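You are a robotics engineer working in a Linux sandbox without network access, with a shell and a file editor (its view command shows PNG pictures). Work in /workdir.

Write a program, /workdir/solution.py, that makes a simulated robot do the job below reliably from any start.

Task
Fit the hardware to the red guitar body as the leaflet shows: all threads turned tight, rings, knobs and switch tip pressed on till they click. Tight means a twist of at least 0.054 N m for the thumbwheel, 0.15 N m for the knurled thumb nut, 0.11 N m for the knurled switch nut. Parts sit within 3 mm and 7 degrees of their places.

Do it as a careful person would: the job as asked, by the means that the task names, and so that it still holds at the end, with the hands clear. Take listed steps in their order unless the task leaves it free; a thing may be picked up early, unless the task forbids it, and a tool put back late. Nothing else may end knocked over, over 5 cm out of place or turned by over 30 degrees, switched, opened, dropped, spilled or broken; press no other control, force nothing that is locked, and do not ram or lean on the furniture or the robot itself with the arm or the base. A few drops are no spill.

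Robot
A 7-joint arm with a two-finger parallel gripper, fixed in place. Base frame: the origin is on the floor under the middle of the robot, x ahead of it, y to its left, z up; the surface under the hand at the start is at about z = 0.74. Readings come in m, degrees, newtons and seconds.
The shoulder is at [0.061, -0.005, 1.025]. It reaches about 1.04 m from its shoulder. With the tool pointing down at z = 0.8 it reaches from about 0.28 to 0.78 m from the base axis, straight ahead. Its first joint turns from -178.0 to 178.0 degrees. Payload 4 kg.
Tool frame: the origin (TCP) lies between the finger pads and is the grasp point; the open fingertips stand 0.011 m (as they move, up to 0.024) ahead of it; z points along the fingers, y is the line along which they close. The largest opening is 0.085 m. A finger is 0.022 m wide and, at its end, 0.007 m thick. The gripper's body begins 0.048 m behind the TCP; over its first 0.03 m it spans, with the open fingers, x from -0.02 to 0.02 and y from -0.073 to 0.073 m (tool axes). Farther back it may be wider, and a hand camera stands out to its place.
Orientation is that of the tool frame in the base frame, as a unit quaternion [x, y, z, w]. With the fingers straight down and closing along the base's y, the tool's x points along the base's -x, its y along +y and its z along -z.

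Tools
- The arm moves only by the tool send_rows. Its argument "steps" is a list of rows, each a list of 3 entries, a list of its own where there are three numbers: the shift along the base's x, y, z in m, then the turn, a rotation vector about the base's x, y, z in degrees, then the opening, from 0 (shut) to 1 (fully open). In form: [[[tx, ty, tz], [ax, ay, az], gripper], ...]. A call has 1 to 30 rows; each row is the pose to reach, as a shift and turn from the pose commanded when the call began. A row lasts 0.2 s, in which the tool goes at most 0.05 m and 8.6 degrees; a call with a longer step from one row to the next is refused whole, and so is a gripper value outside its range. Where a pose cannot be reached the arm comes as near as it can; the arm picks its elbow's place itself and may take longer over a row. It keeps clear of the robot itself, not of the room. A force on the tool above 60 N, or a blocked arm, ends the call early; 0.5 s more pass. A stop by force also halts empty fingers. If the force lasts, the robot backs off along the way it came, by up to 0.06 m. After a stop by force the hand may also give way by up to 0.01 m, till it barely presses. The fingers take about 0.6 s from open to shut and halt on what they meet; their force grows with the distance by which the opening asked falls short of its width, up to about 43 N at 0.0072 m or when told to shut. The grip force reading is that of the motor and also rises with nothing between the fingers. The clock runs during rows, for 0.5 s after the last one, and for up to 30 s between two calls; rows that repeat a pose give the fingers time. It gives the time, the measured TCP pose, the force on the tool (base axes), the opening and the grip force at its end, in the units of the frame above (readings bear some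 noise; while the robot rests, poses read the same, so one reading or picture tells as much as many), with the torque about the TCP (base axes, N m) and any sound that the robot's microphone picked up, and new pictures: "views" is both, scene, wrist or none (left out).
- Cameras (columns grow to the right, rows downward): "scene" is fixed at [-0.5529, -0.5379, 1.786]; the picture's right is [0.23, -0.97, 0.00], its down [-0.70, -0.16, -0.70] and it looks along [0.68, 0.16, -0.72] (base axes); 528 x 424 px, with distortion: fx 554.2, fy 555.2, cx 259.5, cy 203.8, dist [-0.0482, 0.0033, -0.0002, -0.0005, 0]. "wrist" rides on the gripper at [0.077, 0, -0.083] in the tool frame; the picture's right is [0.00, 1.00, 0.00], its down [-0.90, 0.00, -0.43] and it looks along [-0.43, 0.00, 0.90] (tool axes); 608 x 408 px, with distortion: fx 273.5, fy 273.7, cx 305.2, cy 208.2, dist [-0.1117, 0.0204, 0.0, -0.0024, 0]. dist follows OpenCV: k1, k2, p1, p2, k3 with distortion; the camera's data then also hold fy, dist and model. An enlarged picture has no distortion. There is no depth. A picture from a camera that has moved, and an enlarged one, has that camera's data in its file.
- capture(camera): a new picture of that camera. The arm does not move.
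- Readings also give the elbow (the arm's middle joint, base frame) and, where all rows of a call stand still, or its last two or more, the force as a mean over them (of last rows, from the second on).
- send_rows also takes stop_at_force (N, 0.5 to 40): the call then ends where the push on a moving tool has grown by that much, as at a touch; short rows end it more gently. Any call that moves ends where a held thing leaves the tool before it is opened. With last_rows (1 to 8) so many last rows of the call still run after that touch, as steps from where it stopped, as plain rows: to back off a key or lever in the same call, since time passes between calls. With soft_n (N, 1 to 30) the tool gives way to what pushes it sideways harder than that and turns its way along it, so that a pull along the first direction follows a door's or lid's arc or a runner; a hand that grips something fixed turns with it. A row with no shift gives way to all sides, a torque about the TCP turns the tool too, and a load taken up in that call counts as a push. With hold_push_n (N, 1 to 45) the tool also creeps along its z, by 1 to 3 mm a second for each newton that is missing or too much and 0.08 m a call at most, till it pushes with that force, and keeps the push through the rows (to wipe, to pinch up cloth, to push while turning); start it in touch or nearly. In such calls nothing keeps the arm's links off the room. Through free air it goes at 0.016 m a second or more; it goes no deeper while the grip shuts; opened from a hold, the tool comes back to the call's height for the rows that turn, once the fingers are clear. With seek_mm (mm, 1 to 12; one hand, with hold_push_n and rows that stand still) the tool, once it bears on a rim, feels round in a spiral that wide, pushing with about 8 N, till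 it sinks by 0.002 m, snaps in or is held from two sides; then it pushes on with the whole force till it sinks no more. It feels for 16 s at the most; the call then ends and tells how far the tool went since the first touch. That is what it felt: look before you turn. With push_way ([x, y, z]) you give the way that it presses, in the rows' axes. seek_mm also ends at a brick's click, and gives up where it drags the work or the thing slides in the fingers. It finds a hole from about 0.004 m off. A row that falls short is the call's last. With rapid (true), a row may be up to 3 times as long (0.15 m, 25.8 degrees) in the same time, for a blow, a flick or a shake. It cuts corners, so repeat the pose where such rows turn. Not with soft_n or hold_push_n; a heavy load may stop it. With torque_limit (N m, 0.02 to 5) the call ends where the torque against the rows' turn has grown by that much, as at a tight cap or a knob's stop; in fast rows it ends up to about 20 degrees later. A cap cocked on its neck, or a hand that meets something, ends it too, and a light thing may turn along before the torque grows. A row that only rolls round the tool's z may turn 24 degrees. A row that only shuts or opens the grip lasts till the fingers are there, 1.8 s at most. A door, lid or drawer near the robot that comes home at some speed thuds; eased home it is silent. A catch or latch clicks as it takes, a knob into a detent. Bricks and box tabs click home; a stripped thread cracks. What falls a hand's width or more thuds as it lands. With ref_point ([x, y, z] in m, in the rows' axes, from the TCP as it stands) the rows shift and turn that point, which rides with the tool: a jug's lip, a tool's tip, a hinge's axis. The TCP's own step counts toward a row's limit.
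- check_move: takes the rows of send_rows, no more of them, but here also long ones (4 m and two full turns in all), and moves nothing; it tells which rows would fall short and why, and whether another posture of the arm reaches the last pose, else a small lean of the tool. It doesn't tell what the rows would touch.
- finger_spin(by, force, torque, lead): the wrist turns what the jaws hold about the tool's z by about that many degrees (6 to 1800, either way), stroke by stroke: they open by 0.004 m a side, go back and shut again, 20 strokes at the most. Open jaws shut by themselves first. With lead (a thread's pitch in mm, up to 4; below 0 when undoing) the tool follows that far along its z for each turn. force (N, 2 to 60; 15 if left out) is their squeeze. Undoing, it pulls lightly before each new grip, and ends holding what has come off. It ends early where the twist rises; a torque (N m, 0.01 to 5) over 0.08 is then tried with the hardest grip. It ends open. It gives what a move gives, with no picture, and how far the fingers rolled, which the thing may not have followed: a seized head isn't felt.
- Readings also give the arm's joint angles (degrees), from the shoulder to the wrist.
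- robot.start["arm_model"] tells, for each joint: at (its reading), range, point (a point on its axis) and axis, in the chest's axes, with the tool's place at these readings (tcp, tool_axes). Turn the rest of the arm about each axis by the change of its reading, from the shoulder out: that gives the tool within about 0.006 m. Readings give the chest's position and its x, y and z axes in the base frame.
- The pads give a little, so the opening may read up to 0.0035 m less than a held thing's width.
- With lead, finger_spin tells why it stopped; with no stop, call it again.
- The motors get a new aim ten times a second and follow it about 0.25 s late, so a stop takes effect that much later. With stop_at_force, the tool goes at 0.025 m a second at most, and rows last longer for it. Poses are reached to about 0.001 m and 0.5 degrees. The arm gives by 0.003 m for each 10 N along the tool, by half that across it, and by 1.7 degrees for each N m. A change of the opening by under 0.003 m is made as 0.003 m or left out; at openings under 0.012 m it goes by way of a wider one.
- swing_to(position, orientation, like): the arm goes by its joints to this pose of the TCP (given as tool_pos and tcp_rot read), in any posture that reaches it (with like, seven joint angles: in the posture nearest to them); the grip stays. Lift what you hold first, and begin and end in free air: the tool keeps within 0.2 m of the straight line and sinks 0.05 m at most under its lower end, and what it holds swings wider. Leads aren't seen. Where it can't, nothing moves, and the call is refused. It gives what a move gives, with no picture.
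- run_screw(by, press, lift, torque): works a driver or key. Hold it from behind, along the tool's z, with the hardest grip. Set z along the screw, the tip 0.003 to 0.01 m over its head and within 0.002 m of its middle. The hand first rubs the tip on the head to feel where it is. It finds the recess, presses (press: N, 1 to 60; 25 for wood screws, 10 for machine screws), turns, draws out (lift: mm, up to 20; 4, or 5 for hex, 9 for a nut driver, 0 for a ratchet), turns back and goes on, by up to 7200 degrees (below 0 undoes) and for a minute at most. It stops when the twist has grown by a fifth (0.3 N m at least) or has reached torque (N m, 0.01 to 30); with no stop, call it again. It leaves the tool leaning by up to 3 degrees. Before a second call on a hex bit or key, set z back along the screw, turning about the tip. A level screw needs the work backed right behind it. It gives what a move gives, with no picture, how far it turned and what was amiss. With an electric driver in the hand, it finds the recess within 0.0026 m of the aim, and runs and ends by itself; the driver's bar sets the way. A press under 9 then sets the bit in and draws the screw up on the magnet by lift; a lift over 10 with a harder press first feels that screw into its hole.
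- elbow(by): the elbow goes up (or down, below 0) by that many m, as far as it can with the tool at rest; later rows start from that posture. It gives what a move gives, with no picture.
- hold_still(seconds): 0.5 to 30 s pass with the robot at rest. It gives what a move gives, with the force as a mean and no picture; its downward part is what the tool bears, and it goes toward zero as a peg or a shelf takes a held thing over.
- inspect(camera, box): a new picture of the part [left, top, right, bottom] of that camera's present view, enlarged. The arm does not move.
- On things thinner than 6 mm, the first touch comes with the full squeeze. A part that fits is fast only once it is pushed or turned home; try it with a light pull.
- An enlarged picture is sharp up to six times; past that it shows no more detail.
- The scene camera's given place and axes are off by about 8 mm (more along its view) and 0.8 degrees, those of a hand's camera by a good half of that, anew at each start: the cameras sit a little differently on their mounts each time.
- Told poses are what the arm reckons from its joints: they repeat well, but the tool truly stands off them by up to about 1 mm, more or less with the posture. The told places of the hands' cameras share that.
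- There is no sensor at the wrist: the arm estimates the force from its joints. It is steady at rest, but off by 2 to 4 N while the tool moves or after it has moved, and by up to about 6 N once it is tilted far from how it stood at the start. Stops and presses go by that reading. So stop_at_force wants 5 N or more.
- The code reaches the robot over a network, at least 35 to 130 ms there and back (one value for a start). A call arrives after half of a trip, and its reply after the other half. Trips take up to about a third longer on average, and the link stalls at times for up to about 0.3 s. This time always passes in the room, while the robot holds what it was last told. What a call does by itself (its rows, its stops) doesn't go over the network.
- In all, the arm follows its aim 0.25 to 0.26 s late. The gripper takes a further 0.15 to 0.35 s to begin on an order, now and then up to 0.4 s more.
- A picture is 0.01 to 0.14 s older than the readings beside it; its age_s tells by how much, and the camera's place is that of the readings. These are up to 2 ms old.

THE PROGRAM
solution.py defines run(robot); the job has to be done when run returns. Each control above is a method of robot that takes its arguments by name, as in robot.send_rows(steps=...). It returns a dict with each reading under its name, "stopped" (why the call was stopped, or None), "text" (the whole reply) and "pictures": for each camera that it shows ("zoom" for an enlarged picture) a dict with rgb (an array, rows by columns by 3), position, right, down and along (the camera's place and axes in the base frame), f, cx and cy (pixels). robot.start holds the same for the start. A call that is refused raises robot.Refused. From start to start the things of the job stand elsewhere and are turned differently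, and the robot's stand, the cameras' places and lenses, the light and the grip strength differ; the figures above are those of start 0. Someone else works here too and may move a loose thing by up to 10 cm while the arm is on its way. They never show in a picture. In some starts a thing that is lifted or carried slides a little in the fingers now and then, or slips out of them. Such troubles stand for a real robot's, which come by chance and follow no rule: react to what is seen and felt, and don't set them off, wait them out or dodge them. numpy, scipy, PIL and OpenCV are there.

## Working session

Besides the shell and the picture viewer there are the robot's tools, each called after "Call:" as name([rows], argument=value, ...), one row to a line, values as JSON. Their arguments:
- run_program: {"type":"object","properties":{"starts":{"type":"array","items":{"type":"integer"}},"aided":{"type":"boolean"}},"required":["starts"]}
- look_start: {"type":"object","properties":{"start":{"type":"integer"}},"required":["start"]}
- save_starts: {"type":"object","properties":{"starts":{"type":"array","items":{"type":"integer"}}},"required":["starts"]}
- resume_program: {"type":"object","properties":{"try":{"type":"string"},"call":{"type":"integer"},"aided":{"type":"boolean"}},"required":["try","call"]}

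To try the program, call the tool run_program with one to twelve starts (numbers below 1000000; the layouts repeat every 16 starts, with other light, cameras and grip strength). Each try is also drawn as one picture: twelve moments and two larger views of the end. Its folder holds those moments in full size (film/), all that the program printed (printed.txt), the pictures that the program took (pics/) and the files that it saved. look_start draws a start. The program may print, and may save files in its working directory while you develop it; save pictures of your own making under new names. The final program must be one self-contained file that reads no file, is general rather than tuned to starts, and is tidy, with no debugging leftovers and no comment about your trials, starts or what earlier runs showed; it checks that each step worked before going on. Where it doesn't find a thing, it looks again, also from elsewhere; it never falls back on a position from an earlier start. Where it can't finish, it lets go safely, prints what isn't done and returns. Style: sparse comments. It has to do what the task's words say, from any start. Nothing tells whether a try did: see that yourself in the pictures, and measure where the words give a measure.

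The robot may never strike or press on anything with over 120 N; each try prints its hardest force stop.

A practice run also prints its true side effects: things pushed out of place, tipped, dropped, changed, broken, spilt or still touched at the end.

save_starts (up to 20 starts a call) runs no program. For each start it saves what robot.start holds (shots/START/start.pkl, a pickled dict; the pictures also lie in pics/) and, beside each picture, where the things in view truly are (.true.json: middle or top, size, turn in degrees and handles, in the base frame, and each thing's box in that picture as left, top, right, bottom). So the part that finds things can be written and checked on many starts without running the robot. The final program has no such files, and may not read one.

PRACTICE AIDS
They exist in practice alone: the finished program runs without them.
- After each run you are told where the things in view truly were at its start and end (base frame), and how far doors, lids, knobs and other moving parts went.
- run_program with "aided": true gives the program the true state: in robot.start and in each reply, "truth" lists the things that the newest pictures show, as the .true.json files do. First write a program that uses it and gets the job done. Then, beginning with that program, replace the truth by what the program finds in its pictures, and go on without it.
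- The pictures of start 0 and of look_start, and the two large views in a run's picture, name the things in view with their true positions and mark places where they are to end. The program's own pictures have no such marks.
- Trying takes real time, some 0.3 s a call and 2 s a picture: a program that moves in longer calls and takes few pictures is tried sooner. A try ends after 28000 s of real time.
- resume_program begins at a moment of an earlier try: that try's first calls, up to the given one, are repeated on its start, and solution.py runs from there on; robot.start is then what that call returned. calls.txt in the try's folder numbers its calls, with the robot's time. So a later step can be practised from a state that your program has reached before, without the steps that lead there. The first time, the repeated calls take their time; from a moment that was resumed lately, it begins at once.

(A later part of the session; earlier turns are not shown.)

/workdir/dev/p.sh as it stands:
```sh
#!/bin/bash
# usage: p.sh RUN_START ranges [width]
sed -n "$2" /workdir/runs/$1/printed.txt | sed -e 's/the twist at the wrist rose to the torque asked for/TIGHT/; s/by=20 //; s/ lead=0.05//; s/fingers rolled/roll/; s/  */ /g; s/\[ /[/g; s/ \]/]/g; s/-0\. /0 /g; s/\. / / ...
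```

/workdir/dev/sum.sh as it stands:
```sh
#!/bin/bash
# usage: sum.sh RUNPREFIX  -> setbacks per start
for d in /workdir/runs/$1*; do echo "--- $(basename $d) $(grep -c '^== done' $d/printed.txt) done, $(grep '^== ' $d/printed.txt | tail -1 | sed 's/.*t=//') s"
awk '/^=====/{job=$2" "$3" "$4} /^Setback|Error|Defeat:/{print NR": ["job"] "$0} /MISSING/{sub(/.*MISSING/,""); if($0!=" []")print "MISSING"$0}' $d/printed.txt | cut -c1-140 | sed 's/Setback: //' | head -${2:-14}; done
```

View /workdir/v/a.png

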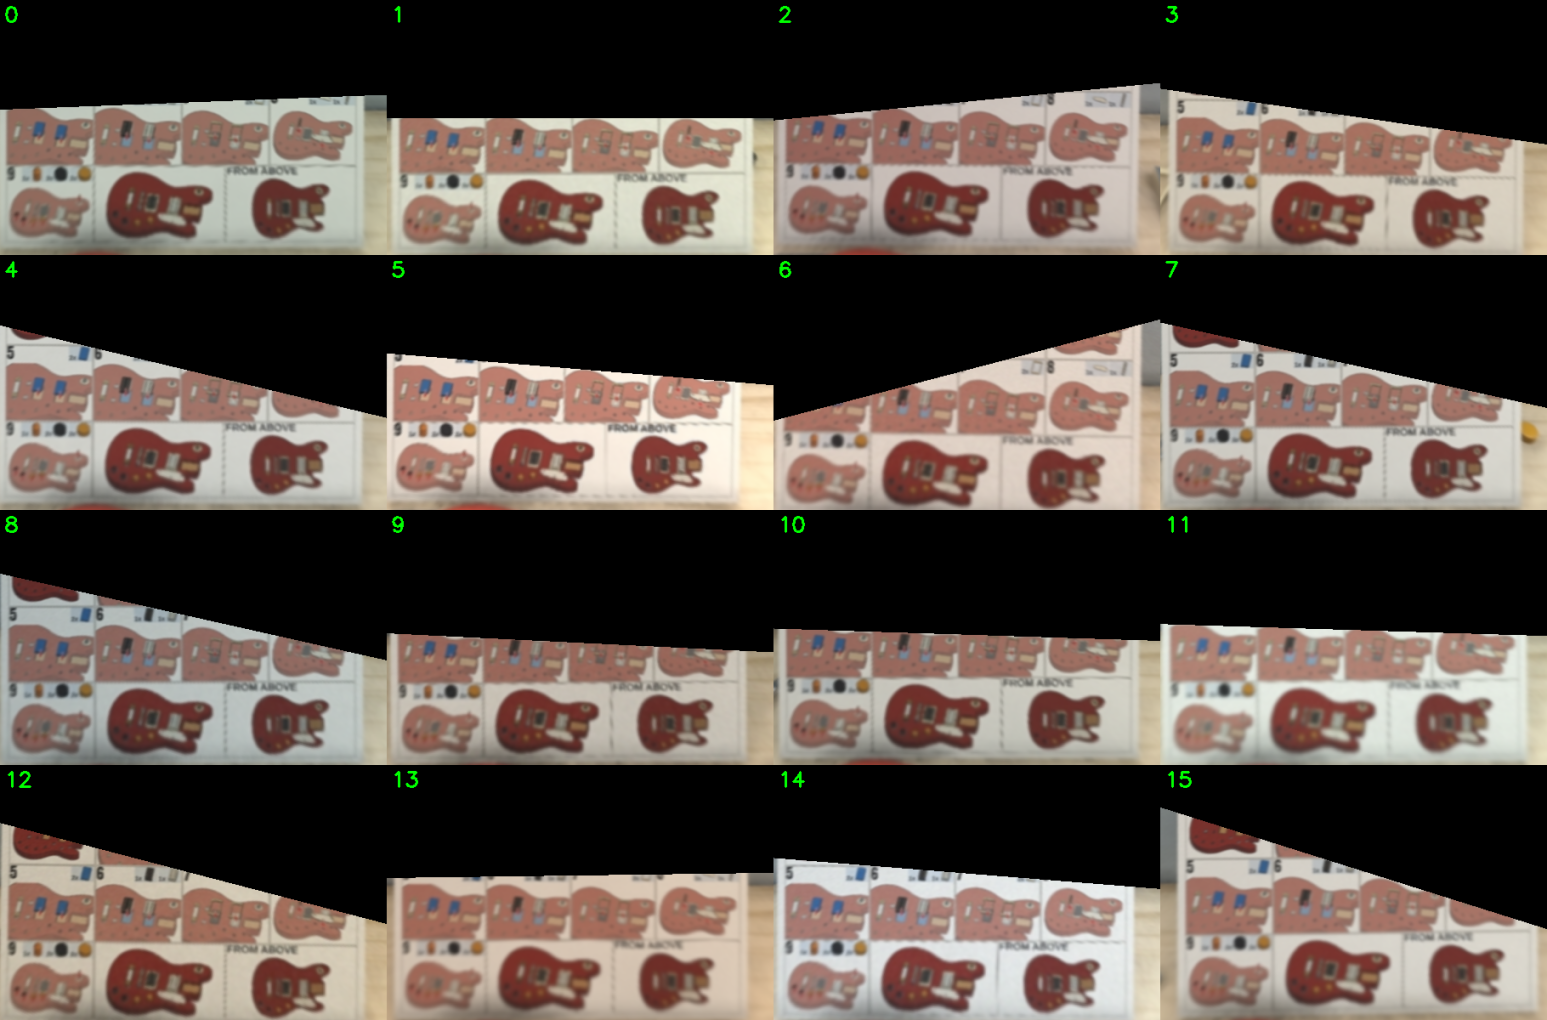

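Call:
run_program(starts=[17,19,21,24,25,29,31,32,18,23])

```text
start 17: the program ran to its end; ended at 1989 s after 893 calls; force stops 1, the hardest at 60 N; side effects: none; picture: runs/026_start17/film.png
truly, at the start (base frame, m): pickup pad middle [0.525, -0.259, 0.744], turned -121.0 degrees; silver pickup middle [0.48, -0.343, 0.751], turned -74.0 degrees; pickup pad middle [0.432, 0.246, 0.744], turned -103.0 degrees; black pickup middle [0.439, 0.342, 0.751], turned -87.0 degrees; guitar bridge middle [0.781, 0.284, 0.747], turned -38.0 degrees; tailpiece middle [0.702, 0.321, 0.747], turned -179.0 degrees; switch washer middle [0.589, -0.342, 0.749], turned -90.0 degrees; pickguard middle [0.703, -0.298, 0.749], turned -90.0 degrees; pickup ring middle [0.646, -0.407, 0.745], turned 76.0 degrees; pickup ring middle [0.62, 0.258, 0.743], turned -116.0 degrees; thumbwheel middle [0.529, 0.33, 0.751], turned -90.0 degrees; knurled thumb nut middle [0.635, 0.355, 0.745], turned -35.0 degrees; thumbwheel middle [0.529, 0.38, 0.751], turned -90.0 degrees; knurled thumb nut middle [0.383, 0.191, 0.745], turned 98.0 degrees; gold knob middle [0.405, -0.421, 0.747], turned -155.0 degrees; gold knob middle [0.803, 0.371, 0.747], turned 88.0 degrees
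truly, at the end (base frame, m): silver pickup middle [0.574, -0.067, 0.785], turned -90.0 degrees; black pickup middle [0.574, 0.024, 0.785], turned -90.0 degrees; guitar bridge middle [0.575, 0.068, 0.801], turned -90.0 degrees; tailpiece middle [0.574, 0.112, 0.795], turned 90.0 degrees; switch washer middle [0.665, -0.151, 0.787], turned -76.0 degrees; pickguard middle [0.5, -0.07, 0.794], turned -90.0 degrees; pickup ring middle [0.574, 0.024, 0.79], turned 90.0 degrees; pickup ring middle [0.574, -0.066, 0.79], turned -90.0 degrees; thumbwheel middle [0.611, 0.068, 0.792], turned -169.0 degrees; knurled thumb nut middle [0.534, 0.112, 0.801], turned -59.0 degrees; thumbwheel middle [0.537, 0.068, 0.792], turned -151.0 degrees; knurled thumb nut middle [0.616, 0.112, 0.801], turned 71.0 degrees; gold knob middle [0.461, 0.062, 0.795], turned -95.0 degrees; gold knob middle [0.482, 0.014, 0.795], turned 65.0 degrees; black knob middle [0.462, 0.113, 0.795], turned -117.0 degrees; black knob middle [0.491, 0.156, 0.795], turned 137.0 degrees
                                                                                                                                                                                                                                                                                                                                                                                                                                                                                                                                                                                                                                                                                                                                                                                                                                                                                                                                                                                                                                                                                                                                                                                                                                                                                                                                                                                         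                                                                                                                                                                                                                                                                                                                                                                                                                                                                                                                                                                                                                                                                                                                                                                                                                                                                                                                                                                                                                                                                                                                                                                                                
FITTED 20

start 19: the program ran to its end; ended at 854 s after 395 calls; force stops 0; side effects: none; picture: runs/026_start19/film.png
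truly, at the start (base frame, m): pickup pad middle [0.038, -0.496, 0.744], turned -142.0 degrees; silver pickup middle [0.002, -0.571, 0.751], turned -138.0 degrees; pickup pad middle [0.432, -0.126, 0.744], turned -120.0 degrees; black pickup middle [0.502, -0.199, 0.751], turned -116.0 degrees; guitar bridge middle [0.531, -0.009, 0.747], turned 55.0 degrees; tailpiece middle [0.695, -0.263, 0.747], turned -163.0 degrees; switch washer middle [0.104, -0.658, 0.749], turned -135.0 degrees; pickguard middle [0.208, -0.692, 0.749], turned -130.0 degrees; pickup ring middle [0.145, -0.577, 0.743], turned -141.0 degrees; pickup ring middle [0.699, -0.393, 0.743], turned 37.0 degrees; thumbwheel middle [0.537, -0.141, 0.751], turned -135.0 degrees; knurled thumb nut middle [0.628, -0.213, 0.745], turned -71.0 degrees; thumbwheel middle [0.572, -0.105, 0.751], turned -135.0 degrees; knurled thumb nut middle [0.507, -0.093, 0.745], turned -141.0 degrees; gold knob middle [0.262, -0.805, 0.747], turned -119.0 degrees; gold knob middle [0.645, -0.153, 0.747], turned -148.0 degrees
truly, at the end (base frame, m): pickup pad middle [0.038, -0.496, 0.744], turned -142.0 degrees; silver pickup middle [0.002, -0.571, 0.751], turned -138.0 degrees; pickup pad middle [0.432, -0.126, 0.744], turned -120.0 degrees; black pickup middle [0.636, -0.305, 0.751], turned -120.0 degrees; guitar bridge middle [0.531, -0.009, 0.747], turned 55.0 degrees; tailpiece middle [0.416, -0.324, 0.794], turned 45.0 degrees; switch washer middle [0.295, -0.573, 0.787], turned -116.0 degrees; pickguard middle [0.208, -0.692, 0.749], turned -130.0 degrees; pickup ring middle [0.145, -0.577, 0.743], turned -141.0 degrees; pickup ring middle [0.699, -0.393, 0.743], turned 37.0 degrees; thumbwheel middle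 [0.358, -0.329, 0.792], turned -154.0 degrees; knurled thumb nut middle [0.628, -0.213, 0.745], turned -71.0 degrees; thumbwheel middle [0.41, -0.381, 0.792], turned 159.0 degrees; knurled thumb nut middle [0.507, -0.093, 0.745], turned -141.0 degrees; gold knob middle [0.262, -0.805, 0.747], turned -119.0 degrees; gold knob middle [0.645, -0.153, 0.747], turned -148.0 degrees
                                                                                                                                                                                                                                                                                                                                                                                                                                                                                                                                                                                                                                                                                                                                                                                                                                                                                                                                                                                                                                                                                                                                                                                                                                                                                                                                                                                                                                                                                                                                                                                                                                                                                                                                                                                                                                                                                                                                                                                                                                                                                                   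                                                                                                                                                                                                                                                                                                                                                                                                                                                                                       
FITTED 3

start 21: the program ran to its end; ended at 2025 s after 880 calls; force stops 0; side effects: none; picture: runs/026_start21/film.png
truly, at the start (base frame, m): pickup pad middle [0.022, -0.655, 0.744], turned 1.0 degrees; silver pickup middle [0.076, -0.575, 0.751], turned -174.0 degrees; pickup pad middle [0.704, -0.121, 0.744], turned -108.0 degrees; black pickup middle [0.534, -0.015, 0.751], turned 0.0 degrees; guitar bridge middle [0.6, -0.273, 0.747], turned -141.0 degrees; tailpiece middle [0.709, -0.224, 0.747], turned -51.0 degrees; switch washer middle [0.139, -0.623, 0.749], turned -135.0 degrees; pickguard middle [0.251, -0.673, 0.749], turned -135.0 degrees; pickup ring middle [0.182, -0.573, 0.743], turned -135.0 degrees; pickup ring middle [0.529, -0.185, 0.743], turned -136.0 degrees; thumbwheel middle [0.58, -0.121, 0.744], turned -132.0 degrees; knurled thumb nut middle [0.489, -0.083, 0.745], turned 79.0 degrees; thumbwheel middle [0.634, -0.096, 0.745], turned -145.0 degrees; knurled thumb nut middle [0.652, -0.165, 0.745], turned 141.0 degrees; gold knob middle [0.312, -0.761, 0.747], turned 154.0 degrees; gold knob middle [0.756, -0.318, 0.747], turned 102.0 degrees
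truly, at the end (base frame, m): silver pickup middle [0.324, -0.418, 0.785], turned -135.0 degrees; black pickup middle [0.388, -0.353, 0.785], turned 45.0 degrees; guitar bridge middle [0.419, -0.323, 0.801], turned -135.0 degrees; tailpiece middle [0.45, -0.29, 0.795], turned -135.0 degrees; switch washer middle [0.33, -0.541, 0.787], turned -109.0 degrees; pickguard middle [0.269, -0.368, 0.794], turned -135.0 degrees; pickup ring middle [0.388, -0.353, 0.79], turned -135.0 degrees; pickup ring middle [0.324, -0.417, 0.79], turned 45.0 degrees; thumbwheel middle [0.445, -0.348, 0.792], turned -119.0 degrees; knurled thumb nut middle [0.479, -0.32, 0.801], turned 27.0 degrees; thumbwheel middle [0.393, -0.296, 0.792], turned 122.0 degrees; knurled thumb nut middle [0.421, -0.262, 0.801], turned 112.0 degrees; gold knob middle [0.316, -0.295, 0.795], turned 169.0 degrees; gold knob middle [0.335, -0.247, 0.795], turned 80.0 degrees; black knob middle [0.422, -0.2, 0.795], turned 106.0 degrees; black knob middle [0.371, -0.21, 0.795], turned 150.0 degrees
                                                                                                                                                                                                                                                                                                                                                                                                                                                                                                                                                                                                                                                                                                                                                                                                                                                                                                                                                                                                                                                                                                                                                                                                                                                                                                                                                                             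                                                                                                                                                                                                                                                                                                                                                                                                                                                                                                                                                                                                                                                                                                                                                                                                                                                                                                                                                                                                                                                                                                                                                                                                            
FITTED 20

start 24: the program ran to its end; ended at 2039 s after 848 calls; force stops 0; side effects: none; picture: runs/026_start24/film.png
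truly, at the start (base frame, m): pickup pad middle [0.006, -0.52, 0.744], turned -135.0 degrees; silver pickup middle [-0.034, -0.6, 0.751], turned -16.0 degrees; pickup pad middle [0.38, -0.167, 0.744], turned -159.0 degrees; black pickup middle [0.439, -0.076, 0.751], turned -94.0 degrees; guitar bridge middle [0.681, -0.402, 0.747], turned -51.0 degrees; tailpiece middle [0.643, -0.289, 0.747], turned 146.0 degrees; switch washer middle [0.069, -0.694, 0.749], turned -135.0 degrees; pickguard middle [0.18, -0.743, 0.749], turned -135.0 degrees; pickup ring middle [0.079, -0.602, 0.743], turned 145.0 degrees; pickup ring middle [0.488, -0.273, 0.743], turned 41.0 degrees; thumbwheel middle [0.501, -0.176, 0.751], turned -135.0 degrees; knurled thumb nut middle [0.577, -0.342, 0.745], turned -90.0 degrees; thumbwheel middle [0.56, -0.169, 0.745], turned -125.0 degrees; knurled thumb nut middle [0.235, -0.233, 0.745], turned 77.0 degrees; gold knob middle [0.157, -0.668, 0.747], turned 139.0 degrees; gold knob middle [0.617, -0.184, 0.747], turned 174.0 degrees
truly, at the end (base frame, m): silver pickup middle [0.253, -0.488, 0.785], turned 45.0 degrees; black pickup middle [0.317, -0.425, 0.785], turned -135.0 degrees; guitar bridge middle [0.349, -0.393, 0.801], turned -135.0 degrees; tailpiece middle [0.38, -0.363, 0.795], turned 45.0 degrees; switch washer middle [0.26, -0.613, 0.787], turned -113.0 degrees; pickguard middle [0.198, -0.439, 0.794], turned -135.0 degrees; pickup ring middle [0.317, -0.425, 0.79], turned -135.0 degrees; pickup ring middle [0.253, -0.488, 0.79], turned -135.0 degrees; thumbwheel middle [0.374, -0.42, 0.792], turned 123.0 degrees; knurled thumb nut middle [0.408, -0.391, 0.801], turned -118.0 degrees; thumbwheel middle [0.322,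 -0.367, 0.792], turned -153.0 degrees; knurled thumb nut middle [0.35, -0.333, 0.801], turned 74.0 degrees; gold knob middle [0.264, -0.318, 0.795], turned 158.0 degrees; gold knob middle [0.245, -0.367, 0.795], turned 144.0 degrees; black knob middle [0.3, -0.282, 0.795], turned 93.0 degrees; black knob middle [0.351, -0.272, 0.795], turned 106.0 degrees
                                                                                                                                                                                                                                                                                                                                                                                                                                                                                                                                                                                                                                                                                                                                                                                                                                                                                                                                                                                                                                                                                                                                                                                                                                                                                                                                                                                                                                                                                                                                                                                                                                                                                                                                                                                                                                                                                                                                                                                                                                                                                                                         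                                                                                                                                                                                                                                                                                                                                                                                                                                                                
FITTED 20

start 25: the program ran to its end; ended at 1884 s after 798 calls; force stops 0; side effects: none; picture: runs/026_start25/film.png
truly, at the start (base frame, m): pickup pad middle [0.08, -0.46, 0.744], turned -138.0 degrees; silver pickup middle [0.005, -0.504, 0.751], turned 101.0 degrees; pickup pad middle [0.448, -0.064, 0.744], turned -134.0 degrees; black pickup middle [0.529, -0.042, 0.751], turned -55.0 degrees; guitar bridge middle [0.723, -0.249, 0.747], turned -46.0 degrees; tailpiece middle [0.759, -0.349, 0.747], turned -122.0 degrees; switch washer middle [0.139, -0.623, 0.749], turned -135.0 degrees; pickguard middle [0.259, -0.675, 0.749], turned -141.0 degrees; pickup ring middle [0.169, -0.567, 0.743], turned 41.0 degrees; pickup ring middle [0.558, -0.17, 0.743], turned 72.0 degrees; thumbwheel middle [0.586, -0.117, 0.744], turned -127.0 degrees; knurled thumb nut middle [0.58, 0.015, 0.745], turned -99.0 degrees; thumbwheel middle [0.607, -0.07, 0.751], turned -135.0 degrees; knurled thumb nut middle [0.438, -0.116, 0.745], turned -48.0 degrees; gold knob middle [0.025, -0.591, 0.747], turned 152.0 degrees; gold knob middle [0.629, -0.241, 0.747], turned 114.0 degrees
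truly, at the end (base frame, m): silver pickup middle [0.324, -0.417, 0.785], turned -135.0 degrees; black pickup middle [0.388, -0.354, 0.785], turned -135.0 degrees; guitar bridge middle [0.419, -0.323, 0.801], turned -135.0 degrees; tailpiece middle [0.45, -0.291, 0.795], turned -135.0 degrees; switch washer middle [0.33, -0.542, 0.787], turned -82.0 degrees; pickguard middle [0.269, -0.368, 0.794], turned -135.0 degrees; pickup ring middle [0.324, -0.417, 0.79], turned 45.0 degrees; pickup ring middle [0.388, -0.353, 0.79], turned 45.0 degrees; thumbwheel middle [0.393, -0.296, 0.792], turned -137.0 degrees; knurled thumb nut middle [0.479, -0.32, 0.801], turned -150.0 degrees; thumbwheel middle [0.445, -0.349, 0.792], turned -169.0 degrees; knurled thumb nut middle [0.421, -0.262, 0.801], turned -114.0 degrees; gold knob middle [0.316, -0.295, 0.795], turned -162.0 degrees; gold knob middle [0.335, -0.247, 0.795], turned 93.0 degrees; black knob middle [0.371, -0.211, 0.795], turned 172.0 degrees; black knob middle [0.422, -0.201, 0.795], turned -87.0 degrees
                                                                                                                                                                                                                                                                                                                                                                                                                                                                                                                                                                                                                                                                                                                                                                                                                                                                                                                                                                                                                                                                                                                                                                                                                                                                                                                                                                     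                                                                                                                                                                                                                                                                                                                                                                                                                                                                                                                                                                                                                                                                                                                                                                                                                                                                                                                                                                                                                                                                                                                                                                                                                    
FITTED 20

start 29: the program ran to its end; ended at 2354 s after 986 calls; force stops 0; side effects: none; picture: runs/026_start29/film.png
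truly, at the start (base frame, m): pickup pad middle [0.123, -0.481, 0.744], turned -154.0 degrees; silver pickup middle [0.071, -0.559, 0.751], turned -18.0 degrees; pickup pad middle [0.509, -0.1, 0.744], turned -132.0 degrees; black pickup middle [0.636, 0.003, 0.751], turned -154.0 degrees; guitar bridge middle [0.628, -0.16, 0.747], turned 57.0 degrees; tailpiece middle [0.704, -0.249, 0.747], turned -160.0 degrees; switch washer middle [0.206, -0.646, 0.746], turned -143.0 degrees; pickguard middle [0.314, -0.657, 0.749], turned -130.0 degrees; pickup ring middle [0.19, -0.53, 0.743], turned -41.0 degrees; pickup ring middle [0.762, -0.148, 0.743], turned 111.0 degrees; thumbwheel middle [0.643, -0.105, 0.751], turned -135.0 degrees; knurled thumb nut middle [0.572, -0.039, 0.745], turned -26.0 degrees; thumbwheel middle [0.678, -0.07, 0.751], turned -135.0 degrees; knurled thumb nut middle [0.611, -0.074, 0.745], turned 121.0 degrees; gold knob middle [0.483, -0.771, 0.747], turned 72.0 degrees; gold knob middle [0.839, -0.171, 0.747], turned 102.0 degrees
truly, at the end (base frame, m): pickup pad middle [0.123, -0.481, 0.744], turned -154.0 degrees; silver pickup middle [0.071, -0.559, 0.751], turned -18.0 degrees; pickup pad middle [0.509, -0.1, 0.744], turned -132.0 degrees; black pickup middle [0.636, 0.003, 0.751], turned -154.0 degrees; guitar bridge middle [0.628, -0.16, 0.747], turned 57.0 degrees; tailpiece middle [0.519, -0.276, 0.795], turned -134.0 degrees; switch washer middle [0.402, -0.528, 0.787], turned -75.0 degrees; pickguard middle [0.314, -0.657, 0.749], turned -130.0 degrees; pickup ring middle [0.19, -0.53, 0.743], turned -41.0 degrees; pickup ring middle [0.762, -0.148, 0.743], turned 111.0 degrees; thumbwheel middle [0.515, -0.333, 0.792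], turned -170.0 degrees; knurled thumb nut middle [0.549, -0.304, 0.801], turned -74.0 degrees; thumbwheel middle [0.462, -0.281, 0.792], turned -165.0 degrees; knurled thumb nut middle [0.49, -0.247, 0.801], turned 87.0 degrees; gold knob middle [0.839, -0.171, 0.747], turned 102.0 degrees; black knob middle [0.316, -0.78, 0.747], turned -54.0 degrees
                                                                                                                                                                                                                                                                                                                                                                                                                                                                                                                                                                                                                                                                                                                                                                                                                                                                                                                                                                                                                                                                                                                                                                                                                                                                                                                                                                                                                                                                                                                                                                                                                                                                                                                                                                                                                                                                                                                                                                                                                                                                                                                            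                                                                                                                                                                                                                                                                                                                                                                                                                                                              
FITTED 6

start 31: the program ran to its end; ended at 1606 s after 762 calls; force stops 0; side effects: none; picture: runs/026_start31/film.png
truly, at the start (base frame, m): pickup pad middle [-0.015, -0.597, 0.744], turned -159.0 degrees; silver pickup middle [-0.071, -0.688, 0.751], turned -143.0 degrees; pickup pad middle [0.332, -0.188, 0.744], turned -135.0 degrees; black pickup middle [0.457, -0.076, 0.751], turned 47.0 degrees; guitar bridge middle [0.545, -0.328, 0.747], turned -143.0 degrees; tailpiece middle [0.617, -0.442, 0.747], turned -56.0 degrees; switch washer middle [0.033, -0.729, 0.749], turned -135.0 degrees; pickguard middle [0.145, -0.779, 0.749], turned -135.0 degrees; pickup ring middle [0.096, -0.707, 0.743], turned -133.0 degrees; pickup ring middle [0.435, -0.268, 0.743], turned -130.0 degrees; thumbwheel middle [0.466, -0.211, 0.751], turned -135.0 degrees; knurled thumb nut middle [0.41, -0.148, 0.745], turned 60.0 degrees; thumbwheel middle [0.516, -0.188, 0.744], turned -139.0 degrees; knurled thumb nut middle [0.537, -0.137, 0.745], turned -90.0 degrees; gold knob middle [-0.137, -0.608, 0.747], turned 79.0 degrees; gold knob middle [0.551, -0.247, 0.747], turned 144.0 degrees
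truly, at the end (base frame, m): pickup pad middle [-0.015, -0.597, 0.744], turned -159.0 degrees; silver pickup middle [-0.071, -0.688, 0.751], turned -143.0 degrees; pickup pad middle [0.332, -0.188, 0.744], turned -135.0 degrees; black pickup middle [0.457, -0.076, 0.751], turned 47.0 degrees; guitar bridge middle [0.545, -0.328, 0.747], turned -143.0 degrees; tailpiece middle [0.334, -0.379, 0.795], turned -131.0 degrees; switch washer middle [0.232, -0.637, 0.787], turned -115.0 degrees; pickguard middle [0.145, -0.779, 0.749], turned -135.0 degrees; pickup ring middle [0.096, -0.707, 0.743], turned -133.0 degrees; pickup ring middle [0.435, -0.268, 0.743], turned -130.0 degrees; thumbwheel middle [0.334, -0.437, 0.792], turned -154.0 degrees; knurled thumb nut middle [0.365, -0.406, 0.801], turned 27.0 degrees; thumbwheel middle [0.278, -0.388, 0.792], turned -162.0 degrees; knurled thumb nut middle [0.537, -0.137, 0.745], turned -90.0 degrees; gold knob middle [-0.137, -0.608, 0.747], turned 79.0 degrees; gold knob middle [0.551, -0.247, 0.747], turned 144.0 degrees
                                                                                                                                                                                                                                                                                                                                                                                                                                                                                                                                                                                                                                                                                                                                                                                                                                                                                                                                                                                                                                                                                                                                                                                                                                                                                                                                                            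                                                                                                                                                                                                                                                                                                                                                                                                                                                                                                                                                                                                                                                                                                                                                                                                                                                                                                                                                                                                                                                                                                                                                                                                                              
FITTED 5

start 32: the program ran to its end; ended at 1957 s after 849 calls; force stops 0; side effects: none; picture: runs/026_start32/film.png
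truly, at the start (base frame, m): pickup pad middle [0.151, -0.432, 0.744], turned -133.0 degrees; silver pickup middle [0.023, -0.487, 0.751], turned 65.0 degrees; pickup pad middle [0.521, -0.099, 0.744], turned -130.0 degrees; black pickup middle [0.56, 0.051, 0.751], turned -163.0 degrees; guitar bridge middle [0.711, -0.276, 0.747], turned -122.0 degrees; tailpiece middle [0.798, -0.285, 0.747], turned 29.0 degrees; switch washer middle [0.162, -0.609, 0.746], turned -128.0 degrees; pickguard middle [0.286, -0.637, 0.749], turned -135.0 degrees; pickup ring middle [0.194, -0.532, 0.743], turned 26.0 degrees; pickup ring middle [0.595, -0.165, 0.743], turned -128.0 degrees; thumbwheel middle [0.614, -0.08, 0.747], turned -138.0 degrees; knurled thumb nut middle [0.707, -0.124, 0.745], turned -99.0 degrees; thumbwheel middle [0.655, -0.041, 0.744], turned -141.0 degrees; knurled thumb nut middle [0.526, -0.008, 0.745], turned -150.0 degrees; gold knob middle [0.104, -0.554, 0.747], turned -91.0 degrees; gold knob middle [0.71, -0.208, 0.747], turned -126.0 degrees
truly, at the end (base frame, m): silver pickup middle [0.36, -0.381, 0.785], turned 45.0 degrees; black pickup middle [0.424, -0.318, 0.785], turned -135.0 degrees; guitar bridge middle [0.455, -0.287, 0.801], turned -135.0 degrees; tailpiece middle [0.486, -0.255, 0.795], turned 46.0 degrees; switch washer middle [0.366, -0.506, 0.787], turned -64.0 degrees; pickguard middle [0.305, -0.332, 0.794], turned -135.0 degrees; pickup ring middle [0.424, -0.318, 0.79], turned 45.0 degrees; pickup ring middle [0.36, -0.381, 0.79], turned 45.0 degrees; thumbwheel middle [0.429, -0.26, 0.792], turned -96.0 degrees; knurled thumb nut middle [0.457, -0.226, 0.801], turned -128.0 degrees; thumbwheel middle [0.481,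 -0.312, 0.792], turned -151.0 degrees; knurled thumb nut middle [0.515, -0.284, 0.801], turned 159.0 degrees; gold knob middle [0.351, -0.26, 0.795], turned -45.0 degrees; gold knob middle [0.37, -0.211, 0.795], turned -143.0 degrees; black knob middle [0.406, -0.175, 0.795], turned 118.0 degrees; black knob middle [0.457, -0.165, 0.795], turned -156.0 degrees
                                                                                                                                                                                                                                                                                                                                                                                                                                                                                                                                                                                                                                                                                                                                                                                                                                                                                                                                                                                                                                                                                                                                                                                                                                                                                                                                                                                                                                                                                                                                                                                                                                                                                                                                                                                                                                                                                                                                                                                                                                                                                                                    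                                                                                                                                                                                                                                                                                                                                                                                                                                                                     
FITTED 20

start 18: the program ran to its end; ended at 14105 s after 5949 calls; force stops 0; side effects: none; picture: runs/026_start18/film.png
truly, at the start (base frame, m): pickup pad middle [0.077, -0.535, 0.744], turned 135.0 degrees; silver pickup middle [0.355, -0.71, 0.751], turned -147.0 degrees; pickup pad middle [0.489, -0.066, 0.744], turned -130.0 degrees; black pickup middle [0.539, -0.014, 0.751], turned 35.0 degrees; guitar bridge middle [0.698, -0.162, 0.747], turned -121.0 degrees; tailpiece middle [0.817, -0.29, 0.747], turned 110.0 degrees; switch washer middle [0.175, -0.588, 0.749], turned -135.0 degrees; pickguard middle [0.286, -0.637, 0.749], turned -135.0 degrees; pickup ring middle [0.233, -0.557, 0.743], turned -49.0 degrees; pickup ring middle [0.588, -0.151, 0.743], turned 35.0 degrees; thumbwheel middle [0.614, -0.078, 0.748], turned -130.0 degrees; knurled thumb nut middle [0.638, 0.032, 0.745], turned -76.0 degrees; thumbwheel middle [0.643, -0.035, 0.751], turned -135.0 degrees; knurled thumb nut middle [0.583, 0.023, 0.745], turned -24.0 degrees; gold knob middle [0.217, -0.719, 0.747], turned 60.0 degrees; gold knob middle [0.747, -0.249, 0.747], turned -177.0 degrees
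truly, at the end (base frame, m): pickup pad middle [0.077, -0.535, 0.744], turned 135.0 degrees; silver pickup middle [0.355, -0.71, 0.751], turned -147.0 degrees; pickup pad middle [0.489, -0.066, 0.744], turned -130.0 degrees; black pickup middle [0.539, -0.014, 0.751], turned 35.0 degrees; guitar bridge middle [0.698, -0.162, 0.747], turned -121.0 degrees; tailpiece middle [0.495, -0.245, 0.796], turned 45.0 degrees; switch washer middle [0.365, -0.505, 0.787], turned -63.0 degrees; pickguard middle [0.286, -0.637, 0.749], turned -135.0 degrees; pickup ring middle [0.233, -0.557, 0.743], turned -49.0 degrees; pickup ring middle [0.588, -0.151, 0.743], turned 35.0 degrees; thumbwheel middle [0.428, -0.26, 0.792], turned -164.0 degrees; knurled thumb nut middle [0.638, 0.032, 0.745], turned -76.0 degrees; thumbwheel middle [0.48, -0.313, 0.792], turned 146.0 degrees; knurled thumb nut middle [0.583, 0.023, 0.745], turned -24.0 degrees; gold knob middle [0.217, -0.719, 0.747], turned 60.0 degrees; gold knob middle [0.747, -0.249, 0.747], turned -177.0 degrees
                                                                                                                                                                                                                                                                                                                                                                                                                                                                                                                                                                                                                                                                                                                                                                                                                                                                                                                                                                                                                                                                                                                                                                                                                                                                                                                                                                          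                                                                                                                                                                                                                                                                                                                                                                                                                                                                                                                                                                                                                                                                                                                                                                                                                                                                                                                                                                                                                                                                                                                                                                                                                
FITTED 3

start 23: the program ran to its end; ended at 621 s after 298 calls; force stops 0; side effects: none; picture: runs/026_start23/film.png
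truly, at the start (base frame, m): pickup pad middle [0.057, -0.561, 0.744], turned -130.0 degrees; silver pickup middle [0.05, -0.663, 0.751], turned -144.0 degrees; pickup pad middle [0.544, -0.095, 0.744], turned -110.0 degrees; black pickup middle [0.477, -0.158, 0.751], turned 66.0 degrees; guitar bridge middle [0.657, -0.344, 0.747], turned -102.0 degrees; tailpiece middle [0.714, -0.463, 0.747], turned -68.0 degrees; switch washer middle [0.104, -0.729, 0.749], turned -135.0 degrees; pickguard middle [0.215, -0.779, 0.749], turned -135.0 degrees; pickup ring middle [0.181, -0.688, 0.743], turned -138.0 degrees; pickup ring middle [0.513, -0.277, 0.743], turned -135.0 degrees; thumbwheel middle [0.549, -0.221, 0.744], turned -133.0 degrees; knurled thumb nut middle [0.399, -0.193, 0.745], turned -64.0 degrees; thumbwheel middle [0.572, -0.176, 0.751], turned -135.0 degrees; knurled thumb nut middle [0.481, -0.297, 0.745], turned -146.0 degrees; gold knob middle [0.34, -0.847, 0.747], turned -13.0 degrees; gold knob middle [0.765, -0.304, 0.747], turned 9.0 degrees
truly, at the end (base frame, m): pickup pad middle [0.057, -0.561, 0.744], turned -130.0 degrees; silver pickup middle [0.05, -0.663, 0.751], turned -144.0 degrees; pickup pad middle [0.544, -0.095, 0.744], turned -110.0 degrees; black pickup middle [0.477, -0.158, 0.751], turned 66.0 degrees; guitar bridge middle [0.657, -0.344, 0.747], turned -102.0 degrees; tailpiece middle [0.416, -0.398, 0.796], turned -135.0 degrees; switch washer middle [0.293, -0.647, 0.787], turned -124.0 degrees; pickguard middle [0.215, -0.779, 0.749], turned -135.0 degrees; pickup ring middle [0.181, -0.688, 0.743], turned -138.0 degrees; pickup ring middle [0.513, -0.277, 0.743], turned -135.0 degrees; thumbwheel middle [0.358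, -0.402, 0.792], turned -153.0 degrees; knurled thumb nut middle [0.399, -0.193, 0.745], turned -64.0 degrees; thumbwheel middle [0.41, -0.454, 0.792], turned -166.0 degrees; knurled thumb nut middle [0.481, -0.297, 0.745], turned -146.0 degrees; gold knob middle [0.34, -0.847, 0.747], turned -13.0 degrees; gold knob middle [0.765, -0.304, 0.747], turned 9.0 degrees
                                                                                                                                                                                                                                                                                                                                                                                                                                                                                                                                                                                                                                                                                                                                                                                                                                                                                                                                                                                                                                                                                                                                                                                                                                                                                                                                                                                                                                                                                                                                                                                                                                                                                                                                                                                                                                                                                                                                                                                                                                                                                                              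                                                                                                                                                                                                                                                                                                                                                                                                                                                                            
FITTED 4
```

```bash
cd /workdir; dev/sum.sh 026 9 | sed 's/the arm was held up on its way (stopped in//; s/; the commanded.*//'
```

```text
--- 026_start17 20 done, 1982 s
MISSING ['switch washer']
74: [tailpiece (-133, 0)]  row 15: the held thing left the tool
75: [tailpiece (-133, 0)] the tailpiece has slipped out of the fingers.
128: [thumb nut (-133,] the thumb nut is not where it was.
--- 026_start18 3 done, 415 s
83: [tailpiece (-133, 0)] the tailpiece has slipped out of the fingers.
178: [tailpiece (-133, 0)] the tailpiece cannot be gripped where it seems to lie.
269: [tailpiece (-133, 0)] the tailpiece cannot be gripped where it seems to lie.
363: [tailpiece (-133, 0)] the tailpiece cannot be gripped where it seems to lie.
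452: [tailpiece (-133, 0)] the tailpiece cannot be gripped where it seems to lie.
498: [tailpiece (-133, 0)] the tailpiece cannot be gripped where it seems to lie.
595: [tailpiece (-133, 0)] the tailpiece cannot be gripped where it seems to lie.
820: [tailpiece (-133, 0)] the tailpiece cannot be gripped where it seems to lie.
907: [tailpiece (-133, 0)] the tailpiece cannot be gripped where it seems to lie.
--- 026_start19 3 done, 370 s
66: [tailpiece (-133, 0)]  row 10: the held thing left the tool
67: [tailpiece (-133, 0)] the tailpiece has slipped out of the fingers.
85: [tailpiece (-133, 0)]  row 6: the held thing left the tool
86: [tailpiece (-133, 0)] the tailpiece has slipped out of the fingers.
101: [tailpiece (-133, 0)] the tailpiece did not go on.
108: [tailpiece (-133, 0)] the tailpiece is not in its place.
114: [tailpiece (-133, 0)] the tailpiece cannot be gripped where it seems to lie.
120: [tailpiece (-133, 0)] the tailpiece cannot be gripped where it seems to lie.
126: [tailpiece (-133, 0)] the tailpiece cannot be gripped where it seems to lie.
--- 026_start21 20 done, 2017 s
37: [thumbwheel (-89, -37)]  row 5: the held thing left the tool
38: [thumbwheel (-89, -37)] the thumbwheel has slipped out of the fingers.
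--- 026_start23 4 done, 459 s
94: [switch nut (129,] the arm was held up on its way (out of reach).
98: [switch nut (129,] the arm was held up on its way (out of reach).
102: [switch nut (129,] the arm was held up on its way (out of reach).
106: [switch nut (129,] the arm was held up on its way (out of reach).
110: [switch nut (129,] the arm was held up on its way (out of reach).
113: [switch nut (129,] the arm was held up on its way (out of reach).
117: [switch nut (129,] the arm was held up on its way (out of reach).
121: [switch nut (129,] the arm was held up on its way (out of reach).
125: [switch nut (129,] the arm was held up on its way (out of reach).
--- 026_start24 20 done, 2031 s
329: [gold knob (-35,] the knob is not where it was.
--- 026_start25 20 done, 1876 s
138: [pad (-45, 0)] the pad was not gripped.
--- 026_start29 6 done, 1069 s
154: [thumb nut (-133,] the thumb nut is not in its place.
165: [thumb nut (-133,] the thumb nut did not come up.
176: [thumb nut (-133,] the thumb nut did not come up.
189: [thumb nut (-133,] the thumb nut did not come up.
202: [thumb nut (-133,] the thumb nut did not come up.
216: [thumb nut (-133,] the thumb nut did not come up.
231: [thumb nut (-133,] the thumb nut was not gripped.
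242: [thumb nut (-133,] the thumb nut did not come up.
252: [thumb nut (-133,] the thumb nut did not come up.
--- 026_start31 5 done, 611 s
114: [thumb nut (-133,] the thumb nut is not in its place.
125: [thumb nut (-133,] the thumb nut did not come up.
136: [thumb nut (-133,] the thumb nut did not come up.
146: [thumb nut (-133,] the thumb nut did not come up.
160: [thumb nut (-133,] the thumb nut did not come up.
170: [thumb nut (-133,] the thumb nut did not come up.
181: [thumb nut (-133,] the thumb nut did not come up.
193: [thumb nut (-133,] the thumb nut did not come up.
203: [thumb nut (-133,] the thumb nut did not come up.
--- 026_start32 20 done, 1950 s
```

```bash
cd /workdir && dev/p.sh 026_start31 '88,125p' 140; echo; dev/p.sh 026_start29 '128,165p' 140
```

```text
===== thumb nut (-133, 41)
 [236] hindrance None
 [240] watch [-355.8 -127.8 0.5] rot[0 0.1 -51.9] sup 0.85
 [241] approach thumb nut final=True risk=0.0 cost=0.0 tilt=0 width=21 open=32 held=[0 0 26.2]
 #243 stop8 p[-356 -127.3 -19.4] F[2.4 0.8 -1.4] w32.5 j7=15 
 [245] grasp w=20.7 g=45
 [247] check_hold shift [0.3 0.4 0] rot [0 0 -0.3] sup [0.96, 0.95, 0.96] w=20.7
 [248] sight_body [0.2 0.2] sup 0.88 0.88
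 #252 stop7 p[-133.4 41.1 44.2] F[0.8 2.1 -1.1] w20.4 j7=21 row 7: touch 
 [252] insert foot [0.4 0.3 8.1] rot[0.2 -0.3 0.4]
 #258 stop7 p[-133.6 48.1 35.9] F[2.3 1.8 -1.1] w27.2 j7=21 
 #322 send torque=0.33 p[-134.8 48.2 35.7] F[2.9 1.8 -1.4] w20.7 j7=31 row 6: the torque grew by the amount asked 
 #326 fing by=14 torque=0.25 p[-132.7 44.1 36.6] F[1.8 2.8 -2.7] w30.4 j7=14 {'roll': 14.0, 'strokes': 1}
 #329 send torque=0.33 p[-135.1 47.9 36] F[3.5 4.7 -1.1] w19.2 j7=30 row 6: the torque grew by the amount asked 
 #333 fing by=14 torque=0.25 p[-132.3 43.7 35.8] F[1.4 1.7 -0.3] w31.6 j7=6 {'roll': 14.0, 'strokes': 1}
 #336 send torque=0.33 p[-135.8 47.9 36.2] F[4.4 3.3 -0.5] w20.7 j7=36 row 5: the torque grew by the amount asked 
 #340 fing by=14 torque=0.25 p[-134.1 44.1 35.9] F[2.6 2.2 -2.2] w31.6 j7=22 {'roll': 14.0, 'strokes': 1}
 #347 send torque=0.33 p[-133.3 48.3 36.4] F[3 2.5 -2.5] w20.4 j7=20 row 7: the torque grew by the amount asked 
 #351 fing by=14 torque=0.25 p[-134.2 43.5 35.9] F[-0.4 -0.1 0.7] w31.6 j7=21 {'roll': 14.0, 'strokes': 1}
 #358 fing by=14 torque=0.25 p[-133 44 35.6] F[1.8 0.6 0.6] w31.3 j7=12 {'roll': 14.0, 'strokes': 1}
 #361 send torque=0.33 p[-131.6 47.9 35.8] F[3.9 2.9 -1] w20.7 j7=6 row 10: the torque grew by the amount asked 
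 #365 fing by=14 torque=0.25 p[-133.3 43.8 36.7] F[1.9 1.7 1.1] w29.6 j7=4 {'roll': 14.0, 'strokes': 1}
 #372 fing by=14 torque=0.25 p[-136.8 41.8 36.7] F[0.9 1 -1.9] w30.4 j7=21 TIGHT {'roll': 2.0, 'strokes': 2}
 #376 fing by=14 torque=0.25 p[-136.3 42.6 36.5] F[3.6 2.4 -0.8] w31.6 j7=19 TIGHT {'roll': 1.0, 'strokes': 2}
 [379] tighten True calls 125
 [386] sits False [-0.3 0.5 -0.5] rot[-0.3 -0.4 0] sup 0.36
Setback: the thumb nut is not in its place.
 [392] scan [-132.8 41.2 0] found []
 suspect n=13 top=0.97 score=0.87 at [-136.4 36.4 15.3] z.up=1.00
 [401] hunt [-132.8 41.2 0] found [('thumb nut', '[-136.4 36.3 56.3] rot[-0.5 0.6 76.7]', 0.87)]
 [401] hindrance None
 [404] watch [-136.2 36.5 56.1] rot[-0.1 0.1 65.2] sup 0.92
 [407] watch [-136 36.5 55.9] rot[-0.1 0 104.5] sup 0.87
 [408] approach thumb nut final=False risk=1.0 cost=8.7 tilt=10 width=21 open=29 held=[-3.4 0 27.9]
 #410 stop8 p[-135.4 34.9 37.8] F[0.2 1.8 0.1] w28.7 j7=34 
 #412 stop15 p[-136.8 33.8 38.1] F[0.7 5.1 -0.6] w20.4 j7=34 row 4: touch 
 [412] grasp FAILED sup [0.9, 0.87]
Setback: the thumb nut did not come up.

 [402] check_hold shift [-0.1 0.2 -0] rot [0 0 0] sup [0.94, 0.94, 0.94] w=20.8
 [403] sight_body [-0.4 -2.2] sup 0.85 0.85
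 #407 stop7 p[-133.2 -41.3 43.7] F[-1 2.2 -0.8] w20.8 j7=6 row 7: touch 
 [407] insert foot [-0.1 -0.1 7.8] rot[0.3 -0.4 0.2]
 #413 stop7 p[-133.1 -47.8 36] F[-0.4 -0.1 0.8] w27.6 j7=-7 
 #483 send torque=0.33 p[-129.8 -47.1 36.4] F[-1.2 0.6 -1.9] w20.8 j7=18 row 2: the torque grew by the amount asked 
 #487 fing by=14 torque=0.25 p[-133.2 -43.4 36.2] F[-1.2 1.2 -1] w29.6 j7=-12 {'roll': 14.0, 'strokes': 1}
 #492 send torque=0.33 p[-129.7 -46.9 36.9] F[-1.5 0.3 -0.4] w20.8 j7=19 row 2: the torque grew by the amount asked 
 #496 fing by=14 torque=0.25 p[-132.3 -43.7 36.3] F[-1.1 2.5 -3] w29.3 j7=-4 {'roll': 14.0, 'strokes': 1}
 #503 fing by=14 torque=0.25 p[-133.2 -44.5 36.3] F[-2.1 0.7 -2.2] w31.6 j7=-12 {'roll': 14.0, 'strokes': 1}
 #510 fing by=14 torque=0.25 p[-133.5 -43.6 36.3] F[-0.6 1 0.1] w31.6 j7=-20 {'roll': 14.0, 'strokes': 1}
 #517 fing by=14 torque=0.25 p[-131.8 -43.9 35.9] F[-1.6 2.8 -1.1] w30.4 j7=-4 {'roll': 14.0, 'strokes': 1}
 #524 fing by=14 torque=0.25 p[-130.7 -49.5 33.8] F[-2.3 -0.2 1] w0.0 j7=-7 the grip shut on nothing {'roll': 1.0, 'strokes': 1}
 #531 fing by=14 torque=0.25 p[-132.4 -49.1 34.7] F[-1.2 0.8 -1.6] w0.0 j7=-14 the grip shut on nothing {'roll': 2.0, 'strokes': 2}
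 #538 fing by=14 torque=0.25 p[-128.6 -48 37] F[-1.1 2.3 -1.2] w12.7 j7=-4 {'roll': 14.0, 'strokes': 1}
 #545 fing by=14 torque=0.25 p[-132.1 -48.4 34.4] F[-3.2 1.4 -1.6] w0.0 j7=-10 the grip shut on nothing {'roll': 1.0, 'strokes': 1}
 #552 fing by=14 torque=0.25 p[-133.3 -48.3 33.7] F[-1.7 2.6 -0.9] w0.0 j7=-15 the grip shut on nothing {'roll': 1.0, 'strokes': 1}
 #555 send torque=0.33 p[-126.5 -46.6 36.1] F[-3.3 2.7 -2] w17.9 j7=18 row 2: the torque grew by the amount asked 
 #559 fing by=14 torque=0.25 p[-130.6 -47.7 33.4] F[-0.5 1.6 1] w0.0 j7=0 the grip shut on nothing {'roll': 1.0, 'strokes': 1}
 #562 send torque=0.33 p[-136.3 -48 35.8] F[-1 2.9 -1.7] w17.9 j7=-30 row 12: the torque grew by the amount asked 
 #566 fing by=14 torque=0.25 p[-132.6 -47.9 35.8] F[-1.8 0.5 -1.6] w12.7 j7=-12 {'roll': 14.0, 'strokes': 1}
 #573 fing by=14 torque=0.25 p[-133.3 -47.7 33.4] F[-0.2 1.5 -0.6] w0.0 j7=-11 the grip shut on nothing {'roll': 1.0, 'strokes': 1}
 #580 fing by=14 torque=0.25 p[-129.6 -46.7 36.8] F[-1.8 2 -0.5] w0.0 j7=7 the grip shut on nothing {'roll': 0.0, 'strokes': 0}
 #587 fing by=14 torque=0.25 p[-133.3 -47.3 35.9] F[-2.8 2.6 0.7] w0.0 j7=-1 the grip shut on nothing {'roll': 0.0, 'strokes': 0}
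 #594 fing by=14 torque=0.25 p[-133.7 -47.2 34] F[-1.3 1.9 0.8] w0.0 j7=-15 the grip shut on nothing {'roll': 1.0, 'strokes': 1}
 [597] tighten False calls 188
Setback: the thumb nut is not in its place.
 suspect n=16 top=1.00 score=0.86 at [-128.5 56.3 14.7] z.up=1.00
 [612] hunt [-128.6 57.5 0] found [('thumb nut', '[-128.5 56.3 55.7] rot[0.2 0.3 -80.4]', 0.86)]
 [612] scan [-133 -41 0] found [('thumb nut', '[-128.5 56.3 55.7] rot[0.2 0.3 -80.4]', 0.86)]
 [612] hindrance None
 [615] watch [-128.8 55.9 55.8] rot[0.1 0 -124.5] sup 0.90
 [618] watch [-128.8 55.9 55.8] rot[-0.1 0.1 77.7] sup 0.98
 [619] approach thumb nut final=False risk=0.0 cost=8.7 tilt=30 width=21 open=32 held=[-10.8 0 26.7]
 #621 stop8 p[-129.9 51.7 38.3] F[-1.8 3.3 -2.6] w31.6 j7=-21 
 #623 stop15 p[-129.6 51 37.8] F[-1.9 2.5 -0.8] w19.6 j7=-21 row 5: touch 
 [623] grasp FAILED sup [0.84, 0.98]
Setback: the thumb nut did not come up.
```

```bash
cd /workdir && dev/p.sh 026_start23 '84,98p' 210; echo; dev/p.sh 026_start19 '78,116p' 150
```

```text
 [204] approach switch nut final=True risk=0.0 cost=0.0 tilt=0 width=19 open=30 held=[0 0 24.8]
 #206 stop8 p[218.4 -41.7 -21.9] F[0.2 0 -1.1] w30.0 j7=158 
 #207 stop8 p[217.8 -42.5 -20.9] F[1.2 -1.9 -0.5] w30.0 j7=157 
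 [209] grasp w=18.4 g=31
 [211] check_hold shift [0.2 0.2 -0] rot [0 0 0.3] sup [0.93, 0.92, 0.93] w=18.4
 [212] sight_body [-0.1 -0.3] sup 0.73 0.73
 #216 stop7 p[128.1 90.9 33.2] F[0.2 -1.2 0.6] w18.4 j7=165 row 23: touch 
 [216] insert foot [0 0.4 6] rot[0 -0.2 -0]
 #219 send p[129 90.8 55] F[-0.7 -0.3 0.1] w25.7 j7=175 {'out of reach, approached as far as the arm can': 'row 5 (row 5: joint 7 at its end (1 is at the shoulder); short by 0.003 m and 8.0 degrees)'}
 [219] tighten FAILED sup [0.73, 0.73]
Setback: the arm was held up on its way (out of reach).
 #221 send p[129.1 89.8 66.2] F[-0.3 -1 -0.5] w33.5 j7=176 {'out of reach, approached as far as the arm can': 'row 2 (row 2: joint 7 at its end (1 is at the shoulder); short by 0.009 m and 0.0 degrees)'}
 #223 send p[129.6 89.3 64.8] F[1.5 -1.1 1.4] w25.7 j7=175 {'out of reach, approached as far as the arm can': 'row 2 (row 2: joint 7 at its end (1 is at the shoulder); short by 0.006 m and 4.0 degrees)'}
 [223] tighten FAILED sup [0.73, 0.73]
Setback: the arm was held up on its way (out of reach).

 [191] hindrance None
 [194] watch [-259.1 54 0.2] rot[0 0.2 -10.1] sup 0.95
 [195] approach tailpiece final=False risk=0.0 cost=7.5 tilt=0 width=58 open=69 held=[0 0 27.3]
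 #197 stop8 p[-258.9 54.3 -18.4] F[-1.6 0.4 0.8] w69.1 j7=58 
 [199] grasp w=58.1 g=56
 #200 send p[-202 72.1 36] F[0.8 0.4 0.8] w47.3 j7=40 row 6: the held thing left the tool 
 [200] set_aside FAILED sup [0.95, 0.95]
Setback: the arm was held up on its way (stopped in row 6: the held thing left the tool; the commanded pose is now the measured one).
Setback: the tailpiece has slipped out of the fingers.
 [213] take_stock []
 [213] hindrance None
 [217] watch [-262.4 78.1 7.1] rot[0.6 2.3 -25.2] sup 0.86
 [220] watch [-262.4 78.5 7.1] rot[0.6 2.2 -25.2] sup 0.86
 [221] approach tailpiece final=True risk=3.3 cost=4.3 tilt=2 width=18 open=29 held=[0 0.1 28.1]
 #223 stop8 p[-261.6 77.7 -11.3] F[0 1 1] w29.2 j7=-7 
 [225] grasp w=19.2 g=52
 [228] check_hold shift [0.1 -0.4 -0] rot [0 0 0] sup [0.85, 0.89, 0.89] w=19.2
 [229] sight_body [-0.2 0.2] sup 0.90 0.90
 #233 stop7 p[-132.8 -0.3 35.4] F[-0.9 0.4 1] w18.9 j7=1 row 21: touch 
 #234 send hold_p=9 seek_m=3 p[-132.9 -1.3 34.3] F[3.2 -3.1 7.6] w18.9 j7=2 {'the tool went since the first touch': [-0.0014, 0.0013, -0.0008]}
 #236 send hold_p=9 seek_m=3 p[-132.2 0.2 34] F[-0.3 0.4 6.6] w18.9 j7=2 {'the tool went since the first touch': [0.0009, -0.0018, -0.0006]}
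 #238 send hold_p=9 seek_m=3 p[-134.1 1.7 33.3] F[-9.6 3.4 9.8] w18.9 j7=1 {'the tool went since the first touch': [0.0023, 0.0003, -0.0006]}
 [240] insert FAILED sup [0.9, 0.9]
Setback: the tailpiece did not go on.
 [243] check_hold shift [-1.2 0.1 0.2] rot [0.1 2.2 0.3] sup [0.48, 0.52, 0.82] w=18.9
 [244] sight_body [-0.3 0] sup 0.91 0.91
 #248 stop7 p[-133.2 1.7 33.8] F[-0.7 -0.2 1.3] w18.9 j7=2 row 22: touch 
 #249 send hold_p=9 seek_m=3 p[-133.4 1.4 32.9] F[-7 3.4 10] w18.9 j7=1 {'the tool went since the first touch': [0.0002, 0.0003, -0.001]}
 [250] insert foot [-0.2 -0.3 2.8] rot[0 -0.1 -0.6]
 [259] sits False [-0.1 0.9 4.9] rot[-0.2 -0.5 -0.1] sup 0.76
Setback: the tailpiece is not in its place.
 suspect n=18 top=0.92 score=0.80 at [-133.6 0.9 7] z.up=-1.00
 [274] hunt [-133.6 -0.6 0] found [('tailpiece', '[-133.6 0.9 60.3] rot[0.4 180 -0.1]', 0.8)]
 [274] scan [-133.3 0.1 0] found [('tailpiece', '[-133.6 0.9 60.3] rot[0.4 180 -0.1]', 0.8)]
 [274] hindrance None
 [274] approach FAILED sup [0.9, 0.26]
Setback: the tailpiece cannot be gripped where it seems to lie.
 suspect n=18 top=0.93 score=0.80 at [-133.8 0.8 6.8] z.up=-1.00
 [289] hunt [-133.7 -0.5 0] found [('tailpiece', '[-133.8 0.8 60.1] rot[179.9 -0.4 -0.1]', 0.8)]
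```

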